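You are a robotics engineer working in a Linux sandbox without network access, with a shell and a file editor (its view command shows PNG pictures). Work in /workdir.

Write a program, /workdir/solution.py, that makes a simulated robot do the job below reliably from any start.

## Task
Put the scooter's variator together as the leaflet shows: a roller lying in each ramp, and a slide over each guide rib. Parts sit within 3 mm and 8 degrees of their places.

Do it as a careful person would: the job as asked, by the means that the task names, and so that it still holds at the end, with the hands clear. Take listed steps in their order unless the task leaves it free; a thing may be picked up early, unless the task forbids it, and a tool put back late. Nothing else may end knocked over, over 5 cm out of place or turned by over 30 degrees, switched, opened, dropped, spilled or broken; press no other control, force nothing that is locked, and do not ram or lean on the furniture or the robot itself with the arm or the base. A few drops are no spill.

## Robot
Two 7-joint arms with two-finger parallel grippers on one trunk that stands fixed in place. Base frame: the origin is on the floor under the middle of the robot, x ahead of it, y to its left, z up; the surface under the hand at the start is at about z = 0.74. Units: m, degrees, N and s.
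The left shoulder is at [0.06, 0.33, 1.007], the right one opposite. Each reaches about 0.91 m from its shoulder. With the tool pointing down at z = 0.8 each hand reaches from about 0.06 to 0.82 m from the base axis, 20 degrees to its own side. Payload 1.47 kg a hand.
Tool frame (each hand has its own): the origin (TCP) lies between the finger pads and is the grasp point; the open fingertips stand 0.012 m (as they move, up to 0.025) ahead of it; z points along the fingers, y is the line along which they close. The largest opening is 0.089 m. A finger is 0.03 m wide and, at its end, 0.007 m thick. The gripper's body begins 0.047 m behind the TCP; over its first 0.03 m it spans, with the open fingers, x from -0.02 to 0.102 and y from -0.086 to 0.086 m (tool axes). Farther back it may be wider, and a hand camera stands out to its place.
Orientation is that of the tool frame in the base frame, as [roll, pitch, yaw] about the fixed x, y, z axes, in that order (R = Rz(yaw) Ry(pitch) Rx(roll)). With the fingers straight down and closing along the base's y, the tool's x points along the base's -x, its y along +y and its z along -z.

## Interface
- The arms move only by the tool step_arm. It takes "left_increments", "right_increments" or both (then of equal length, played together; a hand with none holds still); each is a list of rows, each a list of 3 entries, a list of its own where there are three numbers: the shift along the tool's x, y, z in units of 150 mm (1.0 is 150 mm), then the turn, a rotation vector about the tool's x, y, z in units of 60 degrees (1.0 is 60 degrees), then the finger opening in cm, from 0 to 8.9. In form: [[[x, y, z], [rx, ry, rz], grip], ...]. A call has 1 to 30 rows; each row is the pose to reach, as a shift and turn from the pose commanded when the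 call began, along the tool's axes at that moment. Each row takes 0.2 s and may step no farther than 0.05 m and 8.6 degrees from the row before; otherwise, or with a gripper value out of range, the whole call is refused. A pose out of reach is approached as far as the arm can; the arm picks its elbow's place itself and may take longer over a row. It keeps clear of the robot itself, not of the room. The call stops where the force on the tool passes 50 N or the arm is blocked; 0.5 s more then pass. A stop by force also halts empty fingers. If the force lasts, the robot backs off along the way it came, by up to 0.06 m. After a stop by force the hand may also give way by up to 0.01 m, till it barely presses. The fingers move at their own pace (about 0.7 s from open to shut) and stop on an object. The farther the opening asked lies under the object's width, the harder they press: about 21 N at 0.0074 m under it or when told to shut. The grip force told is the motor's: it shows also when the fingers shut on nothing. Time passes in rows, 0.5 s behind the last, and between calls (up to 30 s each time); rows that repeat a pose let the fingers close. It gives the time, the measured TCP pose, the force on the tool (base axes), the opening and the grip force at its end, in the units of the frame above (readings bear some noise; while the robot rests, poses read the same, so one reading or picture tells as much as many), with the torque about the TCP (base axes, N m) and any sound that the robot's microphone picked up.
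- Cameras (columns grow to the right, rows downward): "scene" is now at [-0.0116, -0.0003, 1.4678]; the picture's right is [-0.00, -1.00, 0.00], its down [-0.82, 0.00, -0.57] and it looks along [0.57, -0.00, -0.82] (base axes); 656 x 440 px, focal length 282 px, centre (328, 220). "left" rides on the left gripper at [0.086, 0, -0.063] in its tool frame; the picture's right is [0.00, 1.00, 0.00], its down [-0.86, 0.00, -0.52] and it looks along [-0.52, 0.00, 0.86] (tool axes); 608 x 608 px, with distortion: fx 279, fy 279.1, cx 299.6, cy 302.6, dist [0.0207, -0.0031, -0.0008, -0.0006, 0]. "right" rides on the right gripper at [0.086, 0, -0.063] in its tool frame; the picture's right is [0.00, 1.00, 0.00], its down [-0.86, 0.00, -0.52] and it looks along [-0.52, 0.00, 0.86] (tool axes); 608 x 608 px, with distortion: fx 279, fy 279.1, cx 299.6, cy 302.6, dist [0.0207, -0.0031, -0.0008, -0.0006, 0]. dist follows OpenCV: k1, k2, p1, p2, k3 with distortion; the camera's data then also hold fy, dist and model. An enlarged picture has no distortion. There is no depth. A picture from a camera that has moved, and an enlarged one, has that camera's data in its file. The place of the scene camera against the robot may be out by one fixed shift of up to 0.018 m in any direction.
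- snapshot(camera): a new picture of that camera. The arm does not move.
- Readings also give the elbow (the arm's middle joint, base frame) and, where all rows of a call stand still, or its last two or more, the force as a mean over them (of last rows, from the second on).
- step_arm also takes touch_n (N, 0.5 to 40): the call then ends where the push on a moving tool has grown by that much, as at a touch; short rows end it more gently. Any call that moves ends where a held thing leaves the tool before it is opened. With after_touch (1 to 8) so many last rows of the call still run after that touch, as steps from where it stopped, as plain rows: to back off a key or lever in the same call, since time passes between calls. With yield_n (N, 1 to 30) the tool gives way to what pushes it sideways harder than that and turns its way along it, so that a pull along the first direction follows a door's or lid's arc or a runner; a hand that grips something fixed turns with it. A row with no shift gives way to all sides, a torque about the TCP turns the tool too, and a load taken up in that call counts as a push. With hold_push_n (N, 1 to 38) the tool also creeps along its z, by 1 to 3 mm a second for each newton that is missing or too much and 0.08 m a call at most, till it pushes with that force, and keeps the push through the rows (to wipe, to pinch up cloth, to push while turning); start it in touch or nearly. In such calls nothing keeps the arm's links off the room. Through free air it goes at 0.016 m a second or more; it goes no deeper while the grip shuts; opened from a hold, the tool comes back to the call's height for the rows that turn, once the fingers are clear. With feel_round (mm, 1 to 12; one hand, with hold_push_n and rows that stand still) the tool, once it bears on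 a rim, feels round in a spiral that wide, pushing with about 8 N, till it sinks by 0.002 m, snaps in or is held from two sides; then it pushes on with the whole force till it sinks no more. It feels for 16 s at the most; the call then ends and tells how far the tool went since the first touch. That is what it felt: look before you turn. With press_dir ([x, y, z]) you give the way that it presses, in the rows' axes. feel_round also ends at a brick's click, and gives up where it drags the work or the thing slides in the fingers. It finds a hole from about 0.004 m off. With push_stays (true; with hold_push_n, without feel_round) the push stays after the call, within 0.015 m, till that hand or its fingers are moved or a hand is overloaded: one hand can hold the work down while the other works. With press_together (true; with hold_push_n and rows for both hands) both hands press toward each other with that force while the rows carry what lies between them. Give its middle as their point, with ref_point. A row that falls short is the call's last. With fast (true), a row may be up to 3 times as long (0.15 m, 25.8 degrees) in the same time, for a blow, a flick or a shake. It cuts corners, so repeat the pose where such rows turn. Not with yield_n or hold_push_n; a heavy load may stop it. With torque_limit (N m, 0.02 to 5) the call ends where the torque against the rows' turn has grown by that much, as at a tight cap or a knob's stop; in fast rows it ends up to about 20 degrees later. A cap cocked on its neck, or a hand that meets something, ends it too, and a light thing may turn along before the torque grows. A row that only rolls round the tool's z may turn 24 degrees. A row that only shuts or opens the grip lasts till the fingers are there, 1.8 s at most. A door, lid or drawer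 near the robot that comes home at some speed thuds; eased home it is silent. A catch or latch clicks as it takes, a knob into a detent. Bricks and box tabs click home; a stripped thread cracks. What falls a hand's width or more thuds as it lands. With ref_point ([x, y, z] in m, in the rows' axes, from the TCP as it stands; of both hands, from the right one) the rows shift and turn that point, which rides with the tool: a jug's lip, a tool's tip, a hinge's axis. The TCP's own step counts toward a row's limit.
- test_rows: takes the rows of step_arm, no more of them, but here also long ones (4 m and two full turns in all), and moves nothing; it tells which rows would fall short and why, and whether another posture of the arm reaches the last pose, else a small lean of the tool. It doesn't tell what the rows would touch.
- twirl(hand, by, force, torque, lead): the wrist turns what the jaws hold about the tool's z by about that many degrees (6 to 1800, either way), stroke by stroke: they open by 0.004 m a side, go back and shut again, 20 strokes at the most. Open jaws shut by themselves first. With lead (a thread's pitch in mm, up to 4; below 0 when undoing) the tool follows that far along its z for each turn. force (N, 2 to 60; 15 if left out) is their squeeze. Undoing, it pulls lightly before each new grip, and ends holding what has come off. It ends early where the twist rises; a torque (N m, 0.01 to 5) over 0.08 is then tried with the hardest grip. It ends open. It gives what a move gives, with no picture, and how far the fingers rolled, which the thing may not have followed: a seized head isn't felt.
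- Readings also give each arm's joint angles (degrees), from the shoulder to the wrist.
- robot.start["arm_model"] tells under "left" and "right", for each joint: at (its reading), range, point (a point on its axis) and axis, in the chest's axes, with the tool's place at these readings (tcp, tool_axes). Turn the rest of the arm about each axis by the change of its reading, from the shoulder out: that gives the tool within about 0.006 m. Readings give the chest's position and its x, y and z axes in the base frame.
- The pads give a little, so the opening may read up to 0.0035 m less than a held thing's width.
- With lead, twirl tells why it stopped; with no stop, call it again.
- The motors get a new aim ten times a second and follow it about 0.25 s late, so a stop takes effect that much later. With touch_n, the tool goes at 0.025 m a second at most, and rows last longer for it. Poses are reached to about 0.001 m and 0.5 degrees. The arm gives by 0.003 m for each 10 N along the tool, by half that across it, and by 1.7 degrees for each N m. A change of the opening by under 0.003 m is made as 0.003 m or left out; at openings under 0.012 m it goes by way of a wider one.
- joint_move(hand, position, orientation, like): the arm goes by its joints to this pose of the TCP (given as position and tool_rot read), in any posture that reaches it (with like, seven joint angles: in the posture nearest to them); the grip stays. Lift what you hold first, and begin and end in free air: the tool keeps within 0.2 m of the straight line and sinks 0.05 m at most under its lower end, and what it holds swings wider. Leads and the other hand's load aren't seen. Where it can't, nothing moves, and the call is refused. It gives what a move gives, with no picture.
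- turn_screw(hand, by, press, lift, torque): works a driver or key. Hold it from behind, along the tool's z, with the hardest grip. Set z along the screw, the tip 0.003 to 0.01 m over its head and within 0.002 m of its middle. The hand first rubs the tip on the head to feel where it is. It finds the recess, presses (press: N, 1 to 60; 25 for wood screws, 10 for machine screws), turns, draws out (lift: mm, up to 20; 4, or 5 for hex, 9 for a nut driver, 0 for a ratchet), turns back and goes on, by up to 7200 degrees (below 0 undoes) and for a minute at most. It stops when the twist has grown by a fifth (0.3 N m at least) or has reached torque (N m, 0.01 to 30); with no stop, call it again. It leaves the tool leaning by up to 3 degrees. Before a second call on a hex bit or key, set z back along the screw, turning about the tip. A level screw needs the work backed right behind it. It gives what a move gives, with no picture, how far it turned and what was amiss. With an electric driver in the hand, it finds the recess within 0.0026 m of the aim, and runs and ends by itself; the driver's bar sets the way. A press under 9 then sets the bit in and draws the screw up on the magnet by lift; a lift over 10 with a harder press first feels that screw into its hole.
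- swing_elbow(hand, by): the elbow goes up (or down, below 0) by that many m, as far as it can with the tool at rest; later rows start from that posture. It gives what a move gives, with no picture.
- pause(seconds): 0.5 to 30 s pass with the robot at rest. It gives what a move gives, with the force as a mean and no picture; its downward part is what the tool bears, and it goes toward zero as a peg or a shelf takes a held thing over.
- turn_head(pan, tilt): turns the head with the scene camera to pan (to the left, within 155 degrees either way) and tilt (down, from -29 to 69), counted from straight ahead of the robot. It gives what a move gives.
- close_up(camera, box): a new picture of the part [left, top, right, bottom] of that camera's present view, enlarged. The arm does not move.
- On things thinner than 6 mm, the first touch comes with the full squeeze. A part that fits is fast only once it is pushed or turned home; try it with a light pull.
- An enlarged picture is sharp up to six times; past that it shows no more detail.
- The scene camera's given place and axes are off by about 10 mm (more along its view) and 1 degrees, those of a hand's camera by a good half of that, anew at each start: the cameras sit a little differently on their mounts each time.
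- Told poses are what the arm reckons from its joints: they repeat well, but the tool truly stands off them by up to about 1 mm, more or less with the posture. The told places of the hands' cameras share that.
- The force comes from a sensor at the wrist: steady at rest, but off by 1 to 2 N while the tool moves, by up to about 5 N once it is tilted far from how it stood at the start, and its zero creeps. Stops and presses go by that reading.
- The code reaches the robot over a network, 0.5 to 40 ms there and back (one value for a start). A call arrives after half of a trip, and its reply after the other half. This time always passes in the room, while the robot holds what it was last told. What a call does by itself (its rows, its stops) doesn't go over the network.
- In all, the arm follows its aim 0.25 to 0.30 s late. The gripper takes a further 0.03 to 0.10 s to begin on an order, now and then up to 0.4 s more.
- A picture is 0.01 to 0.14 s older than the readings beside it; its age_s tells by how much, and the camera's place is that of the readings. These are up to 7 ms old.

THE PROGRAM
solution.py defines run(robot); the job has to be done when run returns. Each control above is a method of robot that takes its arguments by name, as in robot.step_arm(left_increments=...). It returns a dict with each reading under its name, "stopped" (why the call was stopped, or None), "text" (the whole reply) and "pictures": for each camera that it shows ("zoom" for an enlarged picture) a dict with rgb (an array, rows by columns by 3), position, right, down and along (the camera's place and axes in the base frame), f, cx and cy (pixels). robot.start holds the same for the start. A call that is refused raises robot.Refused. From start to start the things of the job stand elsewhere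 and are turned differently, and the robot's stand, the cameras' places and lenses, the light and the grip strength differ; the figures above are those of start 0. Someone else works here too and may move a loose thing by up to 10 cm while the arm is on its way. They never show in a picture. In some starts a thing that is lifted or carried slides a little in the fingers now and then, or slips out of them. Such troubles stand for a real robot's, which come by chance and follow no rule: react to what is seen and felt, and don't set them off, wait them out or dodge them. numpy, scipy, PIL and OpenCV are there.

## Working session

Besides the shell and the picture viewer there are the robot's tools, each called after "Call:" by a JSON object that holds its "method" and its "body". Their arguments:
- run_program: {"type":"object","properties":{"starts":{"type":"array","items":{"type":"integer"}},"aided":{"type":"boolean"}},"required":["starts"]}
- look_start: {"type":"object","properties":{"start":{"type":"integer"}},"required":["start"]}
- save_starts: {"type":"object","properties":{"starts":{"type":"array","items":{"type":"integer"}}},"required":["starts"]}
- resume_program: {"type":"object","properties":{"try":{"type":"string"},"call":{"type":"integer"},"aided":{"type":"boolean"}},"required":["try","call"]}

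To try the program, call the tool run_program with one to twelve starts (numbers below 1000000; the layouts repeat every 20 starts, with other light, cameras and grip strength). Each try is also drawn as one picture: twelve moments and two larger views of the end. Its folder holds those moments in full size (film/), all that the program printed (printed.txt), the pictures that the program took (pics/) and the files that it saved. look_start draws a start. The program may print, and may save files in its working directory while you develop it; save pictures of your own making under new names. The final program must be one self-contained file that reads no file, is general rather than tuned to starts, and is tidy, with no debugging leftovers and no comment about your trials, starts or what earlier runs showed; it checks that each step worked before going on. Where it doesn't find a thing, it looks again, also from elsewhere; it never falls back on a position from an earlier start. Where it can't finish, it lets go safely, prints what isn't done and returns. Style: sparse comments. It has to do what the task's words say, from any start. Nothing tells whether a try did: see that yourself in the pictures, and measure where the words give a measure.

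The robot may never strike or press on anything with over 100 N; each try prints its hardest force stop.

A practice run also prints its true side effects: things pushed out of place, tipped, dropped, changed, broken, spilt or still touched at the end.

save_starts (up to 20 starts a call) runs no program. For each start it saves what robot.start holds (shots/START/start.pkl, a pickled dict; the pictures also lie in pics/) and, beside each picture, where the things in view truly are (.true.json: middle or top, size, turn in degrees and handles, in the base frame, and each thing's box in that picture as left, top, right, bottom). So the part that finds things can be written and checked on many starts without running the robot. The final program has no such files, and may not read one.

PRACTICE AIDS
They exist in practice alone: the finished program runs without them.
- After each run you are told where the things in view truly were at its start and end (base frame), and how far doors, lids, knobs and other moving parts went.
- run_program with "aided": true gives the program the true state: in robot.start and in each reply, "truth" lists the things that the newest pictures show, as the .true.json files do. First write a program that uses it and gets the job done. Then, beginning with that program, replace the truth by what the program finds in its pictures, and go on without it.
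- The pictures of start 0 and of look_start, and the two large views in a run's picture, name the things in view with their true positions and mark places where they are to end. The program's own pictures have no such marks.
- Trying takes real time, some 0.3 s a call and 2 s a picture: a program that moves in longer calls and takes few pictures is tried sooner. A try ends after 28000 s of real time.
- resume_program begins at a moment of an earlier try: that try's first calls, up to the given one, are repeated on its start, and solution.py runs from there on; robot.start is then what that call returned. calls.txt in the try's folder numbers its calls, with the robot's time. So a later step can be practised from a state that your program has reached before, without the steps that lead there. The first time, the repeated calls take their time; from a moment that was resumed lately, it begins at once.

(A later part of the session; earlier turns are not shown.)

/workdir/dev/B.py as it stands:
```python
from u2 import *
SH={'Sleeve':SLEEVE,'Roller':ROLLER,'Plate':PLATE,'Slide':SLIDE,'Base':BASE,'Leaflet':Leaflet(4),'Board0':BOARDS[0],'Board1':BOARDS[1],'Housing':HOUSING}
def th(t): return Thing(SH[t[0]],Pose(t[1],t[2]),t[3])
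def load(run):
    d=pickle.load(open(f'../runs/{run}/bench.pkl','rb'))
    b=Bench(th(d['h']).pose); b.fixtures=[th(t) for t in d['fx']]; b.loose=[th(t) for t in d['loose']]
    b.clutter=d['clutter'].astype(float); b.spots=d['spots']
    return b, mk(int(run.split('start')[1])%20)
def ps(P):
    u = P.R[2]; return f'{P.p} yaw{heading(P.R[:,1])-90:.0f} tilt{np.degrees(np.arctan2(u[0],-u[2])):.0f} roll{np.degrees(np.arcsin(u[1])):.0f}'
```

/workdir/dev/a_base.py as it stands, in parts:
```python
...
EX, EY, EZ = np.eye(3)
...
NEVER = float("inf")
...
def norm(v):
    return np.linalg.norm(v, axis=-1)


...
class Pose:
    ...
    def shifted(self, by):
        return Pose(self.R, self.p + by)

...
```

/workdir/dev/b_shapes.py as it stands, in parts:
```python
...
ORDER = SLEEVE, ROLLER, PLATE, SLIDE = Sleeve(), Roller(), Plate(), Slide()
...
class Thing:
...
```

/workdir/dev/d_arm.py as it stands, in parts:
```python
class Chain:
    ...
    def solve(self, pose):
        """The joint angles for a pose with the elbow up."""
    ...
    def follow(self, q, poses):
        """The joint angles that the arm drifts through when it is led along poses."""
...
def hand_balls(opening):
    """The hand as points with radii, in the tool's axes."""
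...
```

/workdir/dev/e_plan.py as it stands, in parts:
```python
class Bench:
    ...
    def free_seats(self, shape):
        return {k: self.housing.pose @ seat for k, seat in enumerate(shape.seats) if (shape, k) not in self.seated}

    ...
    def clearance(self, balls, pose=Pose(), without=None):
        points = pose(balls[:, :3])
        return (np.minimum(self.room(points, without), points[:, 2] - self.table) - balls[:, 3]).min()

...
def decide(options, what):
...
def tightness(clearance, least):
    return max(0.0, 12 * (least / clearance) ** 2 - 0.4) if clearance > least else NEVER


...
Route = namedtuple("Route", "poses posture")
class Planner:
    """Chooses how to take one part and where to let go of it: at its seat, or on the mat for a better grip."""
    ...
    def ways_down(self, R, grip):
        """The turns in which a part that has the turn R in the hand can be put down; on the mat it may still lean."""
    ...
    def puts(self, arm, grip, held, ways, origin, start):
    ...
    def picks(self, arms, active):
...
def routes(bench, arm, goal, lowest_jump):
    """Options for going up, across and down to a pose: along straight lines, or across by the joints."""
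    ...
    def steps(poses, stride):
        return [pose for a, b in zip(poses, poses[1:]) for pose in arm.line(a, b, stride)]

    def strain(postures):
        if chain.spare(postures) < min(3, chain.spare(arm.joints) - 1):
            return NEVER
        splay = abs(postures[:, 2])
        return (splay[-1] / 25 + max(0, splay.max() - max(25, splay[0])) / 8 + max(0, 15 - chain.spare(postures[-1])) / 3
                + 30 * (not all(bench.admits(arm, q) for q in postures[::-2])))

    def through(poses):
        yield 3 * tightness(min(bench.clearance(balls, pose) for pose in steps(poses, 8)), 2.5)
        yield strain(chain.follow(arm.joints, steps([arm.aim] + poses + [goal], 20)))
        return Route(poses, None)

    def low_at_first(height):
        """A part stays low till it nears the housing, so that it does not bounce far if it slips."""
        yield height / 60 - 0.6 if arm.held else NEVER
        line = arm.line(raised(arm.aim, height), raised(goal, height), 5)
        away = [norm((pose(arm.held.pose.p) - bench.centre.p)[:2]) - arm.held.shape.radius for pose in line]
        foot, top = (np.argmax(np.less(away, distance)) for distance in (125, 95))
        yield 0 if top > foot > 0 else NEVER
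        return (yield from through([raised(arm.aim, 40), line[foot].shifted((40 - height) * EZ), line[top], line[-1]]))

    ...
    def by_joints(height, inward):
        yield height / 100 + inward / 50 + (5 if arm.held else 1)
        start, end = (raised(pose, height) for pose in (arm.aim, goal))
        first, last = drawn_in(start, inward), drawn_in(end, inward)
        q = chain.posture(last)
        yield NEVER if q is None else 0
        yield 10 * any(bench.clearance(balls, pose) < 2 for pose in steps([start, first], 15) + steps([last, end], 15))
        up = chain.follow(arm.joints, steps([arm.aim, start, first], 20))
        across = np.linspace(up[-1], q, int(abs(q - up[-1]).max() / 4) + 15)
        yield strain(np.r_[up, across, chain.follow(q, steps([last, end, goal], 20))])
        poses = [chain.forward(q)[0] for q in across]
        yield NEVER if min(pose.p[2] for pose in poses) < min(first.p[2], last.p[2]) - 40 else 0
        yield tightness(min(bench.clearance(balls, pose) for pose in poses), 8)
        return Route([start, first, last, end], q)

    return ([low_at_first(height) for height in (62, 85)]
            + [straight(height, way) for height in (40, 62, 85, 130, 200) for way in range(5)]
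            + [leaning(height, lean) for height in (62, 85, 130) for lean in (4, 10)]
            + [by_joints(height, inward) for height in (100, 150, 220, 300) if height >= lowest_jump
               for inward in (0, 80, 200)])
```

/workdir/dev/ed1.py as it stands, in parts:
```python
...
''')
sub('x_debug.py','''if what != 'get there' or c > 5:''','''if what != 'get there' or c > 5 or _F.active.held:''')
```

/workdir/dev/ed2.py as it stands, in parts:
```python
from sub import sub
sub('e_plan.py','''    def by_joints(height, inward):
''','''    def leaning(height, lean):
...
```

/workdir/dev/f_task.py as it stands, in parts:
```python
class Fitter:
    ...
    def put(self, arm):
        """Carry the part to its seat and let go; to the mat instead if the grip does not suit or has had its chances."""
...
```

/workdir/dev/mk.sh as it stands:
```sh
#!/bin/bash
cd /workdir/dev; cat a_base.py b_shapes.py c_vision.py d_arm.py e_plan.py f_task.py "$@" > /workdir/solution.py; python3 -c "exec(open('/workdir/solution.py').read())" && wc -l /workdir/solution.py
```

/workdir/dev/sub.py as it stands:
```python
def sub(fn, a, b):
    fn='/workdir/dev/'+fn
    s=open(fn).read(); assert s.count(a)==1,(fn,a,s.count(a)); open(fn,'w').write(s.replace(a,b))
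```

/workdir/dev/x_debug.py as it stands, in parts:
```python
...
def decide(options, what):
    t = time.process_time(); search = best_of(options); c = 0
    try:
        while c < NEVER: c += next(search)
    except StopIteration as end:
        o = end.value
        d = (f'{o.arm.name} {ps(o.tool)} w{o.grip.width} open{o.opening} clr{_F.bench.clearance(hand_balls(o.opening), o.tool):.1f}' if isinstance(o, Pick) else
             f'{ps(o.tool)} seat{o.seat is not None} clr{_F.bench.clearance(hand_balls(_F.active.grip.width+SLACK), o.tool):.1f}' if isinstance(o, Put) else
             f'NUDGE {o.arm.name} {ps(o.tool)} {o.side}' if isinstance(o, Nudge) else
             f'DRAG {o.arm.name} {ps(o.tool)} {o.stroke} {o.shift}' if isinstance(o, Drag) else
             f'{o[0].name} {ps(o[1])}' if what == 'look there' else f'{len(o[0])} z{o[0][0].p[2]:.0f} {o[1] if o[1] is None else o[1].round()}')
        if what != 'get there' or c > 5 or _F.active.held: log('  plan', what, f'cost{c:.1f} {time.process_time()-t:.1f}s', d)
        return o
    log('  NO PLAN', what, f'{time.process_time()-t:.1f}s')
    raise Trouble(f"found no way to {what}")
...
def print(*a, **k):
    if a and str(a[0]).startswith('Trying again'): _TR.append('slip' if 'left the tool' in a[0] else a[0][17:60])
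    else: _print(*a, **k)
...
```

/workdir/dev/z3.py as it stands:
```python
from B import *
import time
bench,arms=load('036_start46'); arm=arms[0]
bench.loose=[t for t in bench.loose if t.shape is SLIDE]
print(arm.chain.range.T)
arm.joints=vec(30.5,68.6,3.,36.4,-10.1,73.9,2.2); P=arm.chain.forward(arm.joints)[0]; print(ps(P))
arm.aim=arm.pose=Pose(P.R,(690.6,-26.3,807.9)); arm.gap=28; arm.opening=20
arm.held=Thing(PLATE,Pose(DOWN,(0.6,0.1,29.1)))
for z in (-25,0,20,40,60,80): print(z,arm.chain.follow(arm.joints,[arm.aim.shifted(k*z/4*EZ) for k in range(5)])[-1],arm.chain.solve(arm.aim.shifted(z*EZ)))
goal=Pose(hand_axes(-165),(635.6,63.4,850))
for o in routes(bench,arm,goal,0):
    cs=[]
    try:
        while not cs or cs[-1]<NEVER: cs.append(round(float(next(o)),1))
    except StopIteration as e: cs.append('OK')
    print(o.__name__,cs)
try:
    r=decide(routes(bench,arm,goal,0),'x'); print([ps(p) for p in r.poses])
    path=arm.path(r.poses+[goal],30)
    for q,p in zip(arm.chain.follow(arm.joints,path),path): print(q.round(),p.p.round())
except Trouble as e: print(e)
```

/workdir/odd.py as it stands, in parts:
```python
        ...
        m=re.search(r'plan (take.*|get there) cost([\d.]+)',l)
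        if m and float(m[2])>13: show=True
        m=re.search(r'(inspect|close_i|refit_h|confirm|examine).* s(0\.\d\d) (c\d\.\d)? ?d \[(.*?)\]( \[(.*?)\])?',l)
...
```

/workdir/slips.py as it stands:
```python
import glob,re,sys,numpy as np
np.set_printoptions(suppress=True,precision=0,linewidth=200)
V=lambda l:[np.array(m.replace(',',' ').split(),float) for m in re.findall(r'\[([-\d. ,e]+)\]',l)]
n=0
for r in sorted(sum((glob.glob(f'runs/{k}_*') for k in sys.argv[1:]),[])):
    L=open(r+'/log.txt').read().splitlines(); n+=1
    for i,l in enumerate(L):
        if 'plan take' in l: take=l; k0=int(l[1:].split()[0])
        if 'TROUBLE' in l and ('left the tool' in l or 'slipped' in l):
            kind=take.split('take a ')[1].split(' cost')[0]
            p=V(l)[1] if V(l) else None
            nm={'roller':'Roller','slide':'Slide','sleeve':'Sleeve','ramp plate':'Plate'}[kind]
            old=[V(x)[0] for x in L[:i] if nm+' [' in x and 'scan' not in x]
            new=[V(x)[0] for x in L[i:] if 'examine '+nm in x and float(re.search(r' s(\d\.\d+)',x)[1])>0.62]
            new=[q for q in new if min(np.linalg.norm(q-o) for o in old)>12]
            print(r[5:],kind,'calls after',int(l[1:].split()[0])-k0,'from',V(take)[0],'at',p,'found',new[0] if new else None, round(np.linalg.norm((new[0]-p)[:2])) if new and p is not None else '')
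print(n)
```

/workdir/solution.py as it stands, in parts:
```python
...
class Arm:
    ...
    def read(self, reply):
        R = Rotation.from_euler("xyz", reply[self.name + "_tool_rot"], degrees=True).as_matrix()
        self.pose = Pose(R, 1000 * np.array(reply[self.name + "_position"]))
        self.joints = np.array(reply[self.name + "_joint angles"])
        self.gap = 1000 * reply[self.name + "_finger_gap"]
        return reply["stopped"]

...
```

```bash
cd /workdir; python3 slips.py 037; n=$(grep -n "TROUBLE" runs/037_start91/log.txt | head -1 | cut -d: -f1); sed -n "$((n-11)),$((n+16))p" runs/037_start91/log.txt | cut -c1-230; python3 odd.py 037_start46 037_start94 037_start97 037_start109| cut -c1-140
```

```text
037_start46 roller calls after 16 from [600.  -8. 784.] at [448.  58. 865.] found [531. -63. 748.] 146
037_start46 slide calls after 8 from [ 560. -291.  776.] at [621. -72. 815.] found [453.  -9. 748.] 179
037_start91 roller calls after 8 from [458.  33. 774.] at [572.  -6. 861.] found [ 454. -319.  748.] 335
037_start96 ramp plate calls after 8 from [ 454. -180.  783.] at [ 454. -180.  869.] found [ 462. -180.  752.] 8
037_start96 slide calls after 6 from [312. -27. 774.] at [312. -28. 799.] found None 
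037_start97 roller calls after 8 from [520. 259. 774.] at [504. 180. 814.] found [551. 218. 746.] 61
12
[56 c51]   plan look there cost6.1 0.0s right [434.7  24.  865. ] yaw0 tilt0 roll0
[58 c51]     examine Roller [457.2  24.1 747.4] up[-0.0, 1.0, 0.0] yaw83 s0.91 c1.0 d [ 0.2  0.2 -0.7] 
[58 c53]   plan take a roller cost2.8 1.6s right [458.3  33.1 774.1] yaw-97 tilt0 roll0 w14 open26.0 clr6.0
[60 c53]     close_i s0.92 c1.0 d [-0.5 -0.4  0.1] [-0.  -0.  -0.1]
[62 c53] feel left0.0 err[-0.1  0.2  0.2] F[0.0, 0.5, 0.1] q[ 48.  29.  -6. 112.   4.  39. -44.]
[63 c53] set_opening 6 gap14.0 F[-0.3, 0.2, 0.0] sq20.6
[65 c53]     inspect s0.72 c1.0 d [-0.  -0.1  0.1] [0. 0. 0.]
[65 c53] inspect held [-9.   0.  26.8]
[65 c53]   plan put a roller down cost0.6 0.0s [573.8  -7.  811.4] yaw-120 tilt15 roll0 seatTrue clr2.5
[65 c53]   plan get there cost1.8 0.1s 2 z860 None
[66 c53]   STOP stopped in row 10 (right hand): the held thing left the tool; the commanded pose is now the measured one
[66 c53] TROUBLE the right arm was stopped: stopped in row 10 (right hand): the held thing left the tool; the commanded pose is now the measured one [ 38.4  24.9  -8.7 106.4  18.6  37.5 -43.1] [572.5  -5.9 860.8] yaw-120 tilt15 ro
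[67 c53]   SOUND thud
[67 c53] set_opening 6 gap5.5 F[-0.5, 0.3, 0.2] sq0.2
[78 c70] survey 
   Leaflet [719.4  34.5 741.1] up[0.86, 0.0, 0.51] yaw5 s0.00
   Base [586.8  15.  739.1] up[-0.0, -0.0, 1.0] yaw90 s0.00
   Board [ 549.6 -203.2  739.1] up[-0.0, 0.0, 1.0] yaw-92 s0.83
   Board [535.5 215.1 739.1] up[-0.0, -0.0, 1.0] yaw90 s0.69
   Plate [ 573.6 -195.7  758.4] up[0.17, 0.03, 0.98] yaw-11 s0.87
   Slide [ 384.9 -159.   747.6] up[-0.0, -0.0, 1.0] yaw-171 s0.85
   Slide [ 388.3 -282.3  747.6] up[-0.0, -0.0, 1.0] yaw156 s0.83
   Roller [435.5  85.6 748.1] up[0.0, 1.0, 0.0] yaw94 s0.82
   Roller [567.8 372.3 748.1] up[0.0, 1.0, 0.0] yaw138 s0.81
   Roller [470.   90.5 748.1] up[0.0, 1.0, 0.0] yaw72 s0.80
   Roller [672.1 150.7 748.1] up[0.0, 1.0, 0.0] yaw91 s0.79
   Slide [ 527.5 -277.8  755.9] up[-0.0, 0.0, 1.0] yaw-22 s0.78
   Roller [ 453.8 -316.7  748.7] up[0.0, 0.99, 0.1] yaw139 s0.69
== 037_start109
[237 c85] plan take a slide cost30.3 1.0s left [632.7 156.8 767.4] yaw-270 tilt-0 roll0 w17 open22.0 clr2.5
[255 c89] plan take a slide cost21.6 0.2s left [650.5 406.3 769.9] yaw-165 tilt-15 roll-0 w17.7 open29.7 clr3.4
== 037_start46
[39 c48] plan take a sleeve cost13.2 0.7s right [ 478.4 -190.3 768.6] yaw-176 tilt-30 roll-0 w24 open36.0 clr2.5
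[41 c48] close_i s0.68 c1.0 d [-6.8 1.6 0.2] [ 0. -0. -0.]
[41 c48] TROUBLE a sleeve is no longer where it was
[55 c77] plan take a sleeve cost14.3 0.9s left [ 431.8 -192.8 765.3] yaw-176 tilt60 roll-0 w24 open36.0 clr2.7
[60 c78] close_i s0.57 c1.0 d [-3. -0.6 0.3] [ 0. -0. -0.8]
[65 c78] inspect s0.74 c1.0 d [-0.2 -0. 1.9] [ 0.2 -3.6 -0. ]
[67 c78] inspect s0.69 c1.0 d [ 0.1 -1.8 -1.7] [ 7. -0. 0.]
[67 c79] inspect s0.75 c1.0 d [ 0. -1.3 -1.4] [ 8.1 -0. 0. ]
[76 c80] examine Sleeve [450.9 123.5 758.4] up[0.0, 0.01, 1.0] yaw-0 s0.91 c1.0 d [ 0.6 5. -1.4]
[98 c89] close_i s0.24 c0.0 d [-1. -0.2 -0. ] [-0. 0. 0.8]
[98 c89] TROUBLE a roller is no longer where it was
[167 c133] plan take a roller cost35.2 16.0s left [600.4 -8. 784.4] yaw-256 tilt-0 roll-12 w14 open19.0 clr1.1
[174 c133] inspect s0.65 c1.0 d [-0.1 1.2 -1.4] [ 0. -0. 0.]
[176 c133] inspect s0.64 c1.0 d [ 0.5 0.6 -1.4] [-0. -0. 0.]
[179 c134] feel left2.0 err[ 1.5 -0.9 0.9] F[2.2, -1.5, 2.0] put a roller
[181 c134] inspect s0.71 c1.0 d [ 1. 1.3 -2.7] [ 0. -0. -0.]
[183 c135] STOP stopped in row 11 (left hand): the held thing left the tool; the commanded pose is now the measured one
[183 c135] TROUBLE the left arm was stopped: stopped in row 11 (left hand): the held thing left the tool; the commanded pose is now the meas
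[236 c160] plan take a roller cost19.4 2.6s left [758.6 293.4 767.3] yaw-17 tilt0 roll0 w18 open30.0 clr4.0
[275 c169] examine Plate [693.3 -14.6 754.8] up[0.06, 0.11, 0.99] yaw-17 s0.91 c1.0 d [-3.8 -0.7 3.4]
[294 c177] plan take a slide cost16.7 1.9s left [559.1 51.7 781.6] yaw-150 tilt-0 roll0 w12.5 open17.5 clr2.5
[330 c182] plan take a slide cost18.9 0.4s right [534.2 -53.7 764.1] yaw-129 tilt60 roll-0 w17.7 open29.7 clr1.2
[349 c184] confirm s0.76 c0.4 d [0. 0.2 0.3] [-1.5 0.4 -0.1]
[364 c188] STOP stopped in row 13 (right hand): the held thing left the tool; the commanded pose is now the measured one
[364 c188] TROUBLE the right arm was stopped: stopped in row 13 (right hand): the held thing left the tool; the commanded pose is now the me
== 037_start94
[41 c47] examine Sleeve [317.3 -91. 747.2] up[0.01, 1.0, 0.1] yaw93 s0.73 c1.0 d [ 2.7 -3.6 -3.8]
[43 c48] examine Sleeve [317. -90.8 746.5] up[-0.03, 1.0, -0.09] yaw-88 s0.61 c1.0 d [-0.3 0.3 -0.7]
[53 c57] close_i s0.41 c1.0 d [-0.2 -1. 0. ] [ 0. -0. 0.2]
[53 c57] TROUBLE a sleeve is no longer where it was
[81 c87] feel left12.9 err[ 0.2 0.9 12.8] F[1.1, -0.3, -1.2] put a sleeve
[139 c99] TROUBLE the fingers missed a roller
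[232 c132] close_i s0.56 c1.0 d [-0. -0.3 -0.2] [ 0. -0. 0.7]
== 037_start97
[101 c63] STOP stopped in row 5 (left hand): the held thing left the tool; the commanded pose is now the measured one
[101 c63] TROUBLE the left arm was stopped: stopped in row 5 (left hand): the held thing left the tool; the commanded pose is now the measur
[114 c84] plan take a roller cost23.9 5.1s left [539.3 215.4 768.7] yaw14 tilt-15 roll0 w18 open30.0 clr3.2
[166 c92] confirm s0.53 c1.0 d [ 0. -0.1 0. ] [ 0.5 -0. -1.3]
[187 c96] examine Roller [530.9 -4.6 747.2] up[0.0, 1.0, 0.0] yaw163 s0.87 c1.0 d [ 9.3 -2.8 -0.6]
[205 c101] confirm s0.48 c1.0 d [-0.1 -0.1 0. ] [ 0.4 -0. -0.1]
[205 c102] confirm s0.62 c1.0 d [ 0.2 0.1 -0. ] [-0.5 -0. 1.1]
[219 c106] inspect s0.63 c1.0 d [ 0.3 -0. -0.2] [-0.5 -0.1 -0.7]
[219 c106] inspect s0.83 c1.0 d [ 0.3 -0. -0.2] [-0.5 -0.2 -4.8]
[294 c123] confirm s0.65 c1.0 d [-0.1 -0.2 0.1] [ 0.6 -0.5 -0.5]
```

```bash
cd /workdir; n=$(grep -n "examine Roller \[ 45[34]" runs/037_start91/log.txt | head -1 | cut -d: -f1); sed -n "$((n)),$((n+32))p" runs/037_start91/log.txt | cut -c1-190
```

```text
[116 c115]     examine Roller [ 453.6 -319.   748.2] up[-0.0, 1.0, -0.03] yaw135 s0.83 c1.0 d [-0.3  0.3  0.1] 
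[116 c116]   plan take a roller cost2.6 0.6s right [ 460.  -325.4  775. ] yaw-45 tilt0 roll0 w14 open26.0 clr5.3
[118 c116]     close_i s0.89 c1.0 d [-0.1  0.4  0.1] [-0.   0.   0.7]
[120 c116] feel left0.0 err[ 0.4  0.3 -0.1] F[-1.0, 0.3, 0.0] q[   8.    9.   -7.  144.    2.   28. -136.]
[121 c116] set_opening 6 gap14.0 F[-0.7, 0.2, 0.4] sq21.1
[123 c116]     inspect s0.76 c1.0 d [ 0.4 -0.3 -0.4] [ 0. -0. -0.]
[123 c116] inspect held [ 8.8  0.1 27.5]
[123 c116]   plan put a roller down cost0.6 0.0s [560.8  14.3 810.9] yaw0 tilt-15 roll-0 seatTrue clr2.5
[123 c116]   plan get there cost1.0 0.2s 4 z816 None
[125 c116]     inspect s0.81 c1.0 d [-0.5 -0.   0.2] [ 0.  0. -0.]
[125 c116] inspect held [ 9.2  0.  27.1]
[126 c117]     refit_h s0.76  d [-0.5  0.1 -0.4] [-0. -0.  0.]
[126 c117]   plan put a roller down cost0.0 0.0s [560.8  15.1 811.1] yaw0 tilt-15 roll-0 seatTrue clr2.5
[128 c117] feel left0.0 err[-0.1  0.4  0.4] F[-0.7, 0.1, -0.1] q[  30.   30.    7.  106.  -23.   33. -126.]
[129 c117] set_opening 16.4 gap16.0 F[-0.7, 0.4, 0.3] sq0.0
[132 c117]     confirm s0.88 c1.0 d [ 0.2 -0.4  0.2] [1.3 0.  1. ]
[132 c117] note Roller r25.82 a150.8 z39.39 zaxis61.0/88.7 yaw151.0 SEATED
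[140 c134] survey 
   Leaflet [719.4  34.5 741.1] up[0.86, 0.0, 0.51] yaw5 s0.00
   Base [586.8  15.  739.1] up[-0.0, -0.0, 1.0] yaw90 s0.00
   Board [ 549.7 -203.1  739.1] up[-0.0, 0.0, 1.0] yaw-92 s0.81
   Board [534.  215.1 739.1] up[0.0, 0.0, 1.0] yaw-90 s0.67
   Plate [ 573.7 -195.7  758.4] up[-0.06, -0.16, 0.98] yaw109 s0.87
   Slide [ 388.3 -282.3  747.6] up[0.0, -0.0, 1.0] yaw157 s0.84
   Slide [ 384.9 -159.   747.6] up[-0.0, -0.0, 1.0] yaw-171 s0.84
   Roller [567.8 372.3 748.1] up[0.0, 1.0, 0.0] yaw138 s0.83
   Roller [435.5  85.6 748.1] up[0.0, 1.0, 0.0] yaw94 s0.83
   Roller [470.   90.4 748.1] up[0.0, 1.0, 0.0] yaw71 s0.81
   Roller [672.1 150.8 748.1] up[0.0, 1.0, -0.0] yaw95 s0.79
   Slide [ 527.5 -277.8  755.9] up[-0.0, 0.0, 1.0] yaw-22 s0.76
[140 c134]   plan look there cost8.4 0.3s left [616.8  40.1 896.5] yaw40 tilt30 roll0
[142 c135]     refit_h s0.85  d [-0.4  0.1 -0.1] [ 0.  -0.1 -0. ]
[142 c135]     confirm s0.55 c0.0 d [-0.2  0.1  0. ] [0.3 0.5 0.3]
```

```bash
cd /workdir; sed -n 1,60p runs/037_start91/log.txt | grep "Roller\|plan \|survey" | cut -c1-150; grep -n "class Housing" -A48 dev/b_shapes.py; grep -n "class Roller" -A32 dev/b_shapes.py; ls runs/037_start91/pics | sed -n 1,120p | grep png | tr '\n' ' '
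```

```text
[14 c8]   plan look there cost7.5 0.2s left [571.6   1.1 896.9] yaw20 tilt0 roll0
[28 c15]   plan look there cost7.5 0.2s right [566.1  22.6 895.8] yaw-20 tilt0 roll0
[38 c45] survey 
   Roller [435.5  85.6 748.1] up[0.0, 1.0, 0.0] yaw94 s0.83
   Roller [567.8 372.3 748.1] up[0.0, 1.0, 0.0] yaw138 s0.82
   Roller [470.1  90.4 748.1] up[0.0, 1.0, 0.0] yaw70 s0.82
   Roller [672.1 150.7 748.1] up[0.0, 1.0, -0.0] yaw91 s0.79
   Roller [457.   24.  748.1] up[0.0, 1.0, 0.0] yaw82 s0.78
   Roller [376.4 -77.2 748.7] up[0.0, 0.99, 0.1] yaw0 s0.69
[38 c45]   plan look there cost6.7 0.0s right [454.3 -72.  875. ] yaw-20 tilt0 roll0
[40 c49]   plan take a sleeve cost1.7 3.9s right [475.1 -79.6 792.5] yaw-19 tilt0 roll0 w24 open36.0 clr6.0
[47 c49]   plan put a sleeve down cost1.9 0.1s [587.2  14.9 808.1] yaw-15 tilt-0 roll0 seatTrue clr2.2
[47 c50]   plan get there cost1.4 0.1s 2 z878 None
[50 c50]   plan put a sleeve down cost1.5 0.0s [587.   14.9 808.1] yaw-15 tilt-0 roll0 seatTrue clr2.3
[56 c51]   plan look there cost6.1 0.0s right [434.7  24.  865. ] yaw0 tilt0 roll0
[58 c51]     examine Roller [457.2  24.1 747.4] up[-0.0, 1.0, 0.0] yaw83 s0.91 c1.0 d [ 0.2  0.2 -0.7] 
[58 c53]   plan take a roller cost2.8 1.6s right [458.3  33.1 774.1] yaw-97 tilt0 roll0 w14 open26.0 clr6.0
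[65 c53]   plan put a roller down cost0.6 0.0s [573.8  -7.  811.4] yaw-120 tilt15 roll0 seatTrue clr2.5
[65 c53]   plan get there cost1.8 0.1s 2 z860 None
[78 c70] survey 
93:class Housing(Shape):
94-    grain = 0.9
95-    barrels = [(7, 46, 68)]
96-    ribs = (0, 120, 240)
97-    ramps = (30, 90, 150, 210, 270, 330)
98-    turns = spun([0 * EZ], 4, 120)
99-
100-    def __init__(self):
101-        wall = mirrored(outline([(20, 8.65, 41), (46, 8.65, 41)], 4), outline([(20, 9.9, 41), (46, 9.9, 41)], 4))
102-        rib = mirrored(outline([(39, 2.07, 42), (39, 2.07, 58), (50.5, 2.07, 58), (50.5, 2.07, 46)], 2),
103-                       outline([(39, 0.86, 61), (50.5, 0.86, 61)], 2))
104-        super().__init__(circle(50.5, 46, 3), circle(47.5, 46, 3), circle(56, 24, 4), circle(50.5, 30, 6),
105-                         circle(13, 42, 3), circle(15.3, 42, 3), circle(5.5, 71, 2),
106-                         repeated(wall, self.ramps), repeated(rib, self.ribs))
107-
108-    def distance(self, x, y, z):
109-        r = np.hypot(x, y)
110-        out, beside = sector(x, y, 6, 30)
111-        rib_out, rib_beside = sector(x, y, 3)
112-        return either(np.maximum(inside(between(r, 12, 56), z - 30), 0.74 * (r - 56) + 0.68 * (z - 24)),
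113-                      inside(between(r, 47.5, 50.5), z - 46), inside(between(r, 12.05, 16), z - 42),
114-                      np.maximum(inside(r - 7, z - 71), 0.7 * (r + z - 76.5)),
115-                      inside(between(r, 16, 48), between(beside, 8.65, 9.9), z - 41),
116-                      inside(between(r, 16, 48), beside - 9, 0.85 * (z - 30) - 0.53 * (out - 29.5)),
117-                      inside(between(rib_out, 39, 50.5), rib_beside - np.clip(25.3 - 0.4 * z, 0.9, 2.07), z - 61))
118-
119-
120-class Board(Shape):
121-    grain = 2.5
122-
123-    def __init__(self, half_x, half_y, strips):
124-        self.blocks = [(0, 0, half_x, half_y, 9)] + strips
125-        super().__init__(*[rectangle(*block, 6) for block in self.blocks])
126-
127-    def distance(self, x, y, z):
128-        return either(*[inside(abs(x - bx) - hx, abs(y - by) - hy, z - top) for bx, by, hx, hy, top in self.blocks])
129-
130-
131-class Leaflet(Shape):
132-    """A card that leans back; x runs up from its lower edge."""
133-    grain = 5.0
134-    turns = [turn(EZ * yaw) @ turn(-60 * EY) for yaw in range(-20, 21, 2)]
135-
136-    def __init__(self, margin=0):
137-        self.margin = margin
138-        super().__init__(rectangle(151.5, 0, 151.5, 214, 0, 12))
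139-
140-    def distance(self, x, y, z):
141-        return inside(between(x, 0, 303), abs(y) - 214 - self.margin, between(z, -190, 0)) - self.margin
199:class Roller(Shape):
200-    name = "roller"
201-    grain = 0.5
202-    barrels = [(9, -5.5, 5.5)]
203-    turns = Sleeve.turns
204-    grips, bite = flat_grips(EZ, 14, list(circle(7.5, 0, 3)[:, :3]), True) + round_grips(18, -6, 6, False), 7
205-    symmetries = ROUND
206-    rests = [(EZ, 1), (-EZ, 1)] + [(up, 0) for up in AROUND]
207-    seats = [Pose(turn(EZ * a)) @ Pose(turn(EX * 90), (26, 0, 39.2)) for a in Housing.ramps]
208-    # The fingers just fit between spindle, sleeve and rib; leaning outward, they bring the roller deeper between the walls.
209-    hands = [Pose(turn(-90 * EX)) @ Pose(turn(lean * EY) @ hand_axes(yaw), (out, 0, up)) @ Pose(None, -fingertip(14) * EZ)
210-             for lean, out, up in ((15, -7, 9), (7, -5.5, 9), (0, -4.3, 9.7)) for yaw in (0, 180)]
211-
212-    def __init__(self):
213-        super().__init__(*[circle(r, side * z, 1.5) for side in (1, -1) for r, z in ((9, 6), (8, 7), (6, 7), (2.4, 7))])
214-
215-    def coloured(self, light, green, blue):
216-        return (green > 0.36) & (green + 0.6 * blue > 0.15)
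217-
218-    def distance(self, x, y, z):
219-        wall, end = np.hypot(x, y) - 9, abs(z) - 7
220-        return np.maximum(inside(wall, end), 0.7 * (wall + end + 1))
221-
222-
223-class Plate(Shape):
224-    name = "ramp plate"
225-    grain = 1.2
226-    barrels = [(14, 1, 10)]
227-    turns = spun([0 * EX], 6, 120) + [R @ turn(EZ * a) for R in spun([EX * 12], 60) for a in range(0, 120, 6)]
228-    grips, bite = round_grips(28, 3, 10, True), 5
229-    symmetries = spun([0 * EZ], 120)
230-    rests = [(EZ, 0)]
231-    seats = [Pose(None, (0, 0, 51))]
000_left.png 000_right.png 000_scene.png 005_scene.png 006_zoom.png 014_zoom.png 017_zoom.png 020_zoom.png 032_zoom.png 036_zoom.png 039_zoom.png 042_scene.png 043_zoom.png 044_zoom.png 045_zoom.png 046_zoom.png 047_zoom.png 048_zoom.png 051_zoom.png 054_zoom.png 060_zoom.png 062_zoom.png 063_zoom.png 070_zoom.png 073_zoom.png 075_zoom.png 081_zoom.png 090_scene.png 091_zoom.png 092_zoom.png 093_zoom.png 094_zoom.png 095_zoom.png 096_zoom.png 101_zoom.png 104_zoom.png 106_zoom.png 109_zoom.png 111_zoom.png 114_zoom.png 118_zoom.png 123_zoom.png 127_zoom.png 133_zoom.png 137_zoom.png 140_zoom.png 143_zoom.png 145_zoom.png 150_zoom.png 153_zoom.png 154_zoom.png 160_zoom.png 162_scene.png 163_zoom.png 164_zoom.png 165_zoom.png 166_zoom.png 167_zoom.png 168_zoom.png 171_zoom.png 
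```

```bash
cd /workdir/dev; cat > ed3.py <<'E'
from sub import sub
sub('e_plan.py','''        yield 3 * tightness(min(bench.clearance(balls, pose) for pose in steps(poses, 8)), 2.5)
        yield strain(chain.follow(arm.joints, steps([arm.aim] + poses + [goal], 20)))
        return Route(poses, None)
''','''        """A part is best carried low, so that it does not bounce far if it slips."""
        line = steps(poses, 8)
        yield np.mean([pose(arm.held.pose.p)[2] - bench.table for pose in line]) / 18 if arm.held else 0
        yield 3 * tightness(min(bench.clearance(balls, pose) for pose in line), 2.5)
        yield strain(chain.follow(arm.joints, steps([arm.aim] + poses + [goal], 20)))
        return Route(poses, None)
''')
sub('e_plan.py','''        """A part stays low till it nears the housing, so that it does not bounce far if it slips."""
        yield height / 60 - 0.6 if arm.held else NEVER''','''        yield height / 60 if arm.held else NEVER''')
sub('e_plan.py','for distance in (125, 95))','for distance in (105, 75))')
sub('e_plan.py','yield 0 if top > foot > 0 else NEVER','yield 0 if top > foot else NEVER')
sub('e_plan.py','(5 if arm.held else 1)','(11 if arm.held else 1)')
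sub('e_plan.py','low_at_first(height) for height in (62, 85)','low_at_first(height) for height in (60, 72, 85)')
sub('e_plan.py','for height in (40, 62, 85, 130, 200)','for height in (40, 60, 72, 85, 130, 200)')
sub('e_plan.py','for height in (62, 85, 130) for lean','for height in (60, 85, 130) for lean')
sub('x_debug.py',"z{o[0][0].p[2]:.0f} ","z{o[0][0].p[2]:.0f} z{o[0][-1].p[2]:.0f} ")
E
python3 ed3.py; sed -i "s/if m and float(m\[2\])>13: show=True/if m and float(m[2])>(13 if 'take' in m[1] else 16): show=True/" ../odd.py; cat > z4.py <<'E'
from B import *
import time
for run in sys.argv[1:]:
    bench,arms=load(run); print(run)
    for shape in ORDER:
        for part in [t for t in bench.loose if t.shape is shape and t.score>.68]:
            if not bench.free_seats(shape): continue
            try: p=decide(Planner(bench,shape,part).picks(arms,None),'x')
            except Trouble: continue
            arm=p.arm; bench.loose.remove(part); keep=arm.joints
            arm.aim=arm.pose=p.tool.shifted(25*EZ); arm.joints=arm.chain.solve(arm.aim); arm.gap=p.grip.width; arm.opening=arm.gap-8; arm.held=Thing(shape,p.held)
            pl=Planner(bench,shape); put=decide(pl.puts(arm,p.grip,p.held,pl.ways_down(p.held.R,p.grip),arm.aim,arm.joints),'y')
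            t=time.time(); r=decide(routes(bench,arm,put.hover,0),'z'); t=time.time()-t
            pts=p.held(shape.edges[:,:3]); balls=np.r_[hand_balls(arm.gap),np.c_[pts,0*pts[:,0]]]
            line=[x for a,b in zip(r.poses,r.poses[1:]) for x in arm.line(a,b,3)]
            print('  ',shape.name,put.seat is not None,[round(x(pts)[:,2].min()-bench.table) for x in r.poses],'clr',round(min(bench.clearance(balls,x) for x in line),1),r.posture,round(t,1))
            k=[k for k,s in bench.free_seats(shape).items() if put.seat is None or norm(s.p-put.seat.p)<1][0]; bench.seated[shape,k]=shape.seats[k]
            arm.held=None; arm.joints=keep
E
(python3 z4.py 037_start91 > /tmp/a & python3 z4.py 037_start104 >/tmp/b; wait); cat /tmp/a /tmp/b;  python3 z3.py | grep "^\['"
```

```text
037_start91
   sleeve True [40, 40, 85, 85] clr 14.0 None 0.3
   roller True [40, 40, 72, 72] clr 11.2 None 0.2
   roller True [40, 40, 72, 72] clr 14.4 None 0.4
   roller True [40, 40, 72, 72] clr 11.5 None 0.3
   roller True [40, 40, 85, 85] clr 23.0 None 0.4
   roller True [40, 40, 72, 72] clr 14.4 None 0.2
   roller True [40, 40, 72, 72] clr 12.2 None 0.3
   ramp plate True [40, 40, 85, 85] clr 15.4 None 0.4
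   slide True [40, 40, 85, 85] clr 24.0 None 0.3
   slide True [40, 40, 85, 85] clr 24.0 None 0.3
   slide True [85, 85] clr 17.2 None 0.6
037_start104
   sleeve True [40, 40, 85, 85] clr 14.0 None 0.3
   roller True [40, 40, 72, 72] clr 13.6 None 0.2
   roller True [40, 40, 72, 72] clr 14.4 None 0.3
   roller True [40, 40, 72, 72] clr 14.4 None 0.3
   roller True [40, 40, 72, 72] clr 14.4 None 0.3
   roller True [85, 85] clr 16.7 None 0.8
   roller False [72, 72] clr 11.0 None 0.4
   ramp plate True [40, 40, 84, 85] clr 15.9 None 0.4
   slide True [40, 40, 85, 85] clr 24.0 None 0.2
   slide True [40, 40, 85, 85] clr 23.0 None 0.4
['[690.6 -26.3 848.3] yaw-212 tilt1 roll-7', '[635.6  63.4 850. ] yaw-165 tilt0 roll0']
```

```bash
cd /workdir/dev; ./mk.sh
cd /workdir; python3 - <<'E'
import ast,re,collections
s=open('solution.py').read(); t=ast.parse(s)
words=collections.Counter(re.findall(r'[A-Za-z_]\w*',s))
names={n.name for n in ast.walk(t) if isinstance(n,(ast.FunctionDef,ast.ClassDef))}|{n.id for n in ast.walk(t) if isinstance(n,ast.Name) and isinstance(n.ctx,ast.Store)}|{n.attr for n in ast.walk(t) if isinstance(n,ast.Attribute) and isinstance(n.ctx,ast.Store)}
print('once:',[n for n in names if words[n]==1]); print('longest',max(map(len,s.splitlines())))
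E
grep -n "#\|print(\|open(\|truth\|pickle\|import " solution.py; head -3 solution.py
```

```text
1804 /workdir/solution.py
once: ['__call__', 'run', '__matmul__']
longest 128
1:import heapq
2:from collections import namedtuple
3:from contextlib import suppress
4:from functools import lru_cache, reduce
6:import cv2
7:import numpy as np
8:from scipy import ndimage
9:from scipy.spatial.transform import Rotation
11:# Lengths are in mm and angles in degrees.
271:# A part lists its grips, the turns that leave it the same, and its rests: which of its directions may point up on
272:# the table, with the number of quarter turns from there to the way it goes in.
309:    # The fingers just fit between spindle, sleeve and rib; leaning outward, they bring the roller deeper between the walls.
333:    # A slide's taper can turn the plate only by a little.
365:    # The back of the slot has no chamfer, so the slide comes down onto its rib from a little inside.
1068:# An option is a generator that yields its costs one by one and returns its plan.
1381:    # Moving
1417:    # Finding
1605:    # Handling
1772:                print(f"Trying again, as {trouble}.")
1800:        print(f"Not done, as {trouble}. Not in place: {fitter.missing()}.")
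1804:        print(f"The hand is not clear, as {trouble}.")
import heapq
from collections import namedtuple
from contextlib import suppress
```

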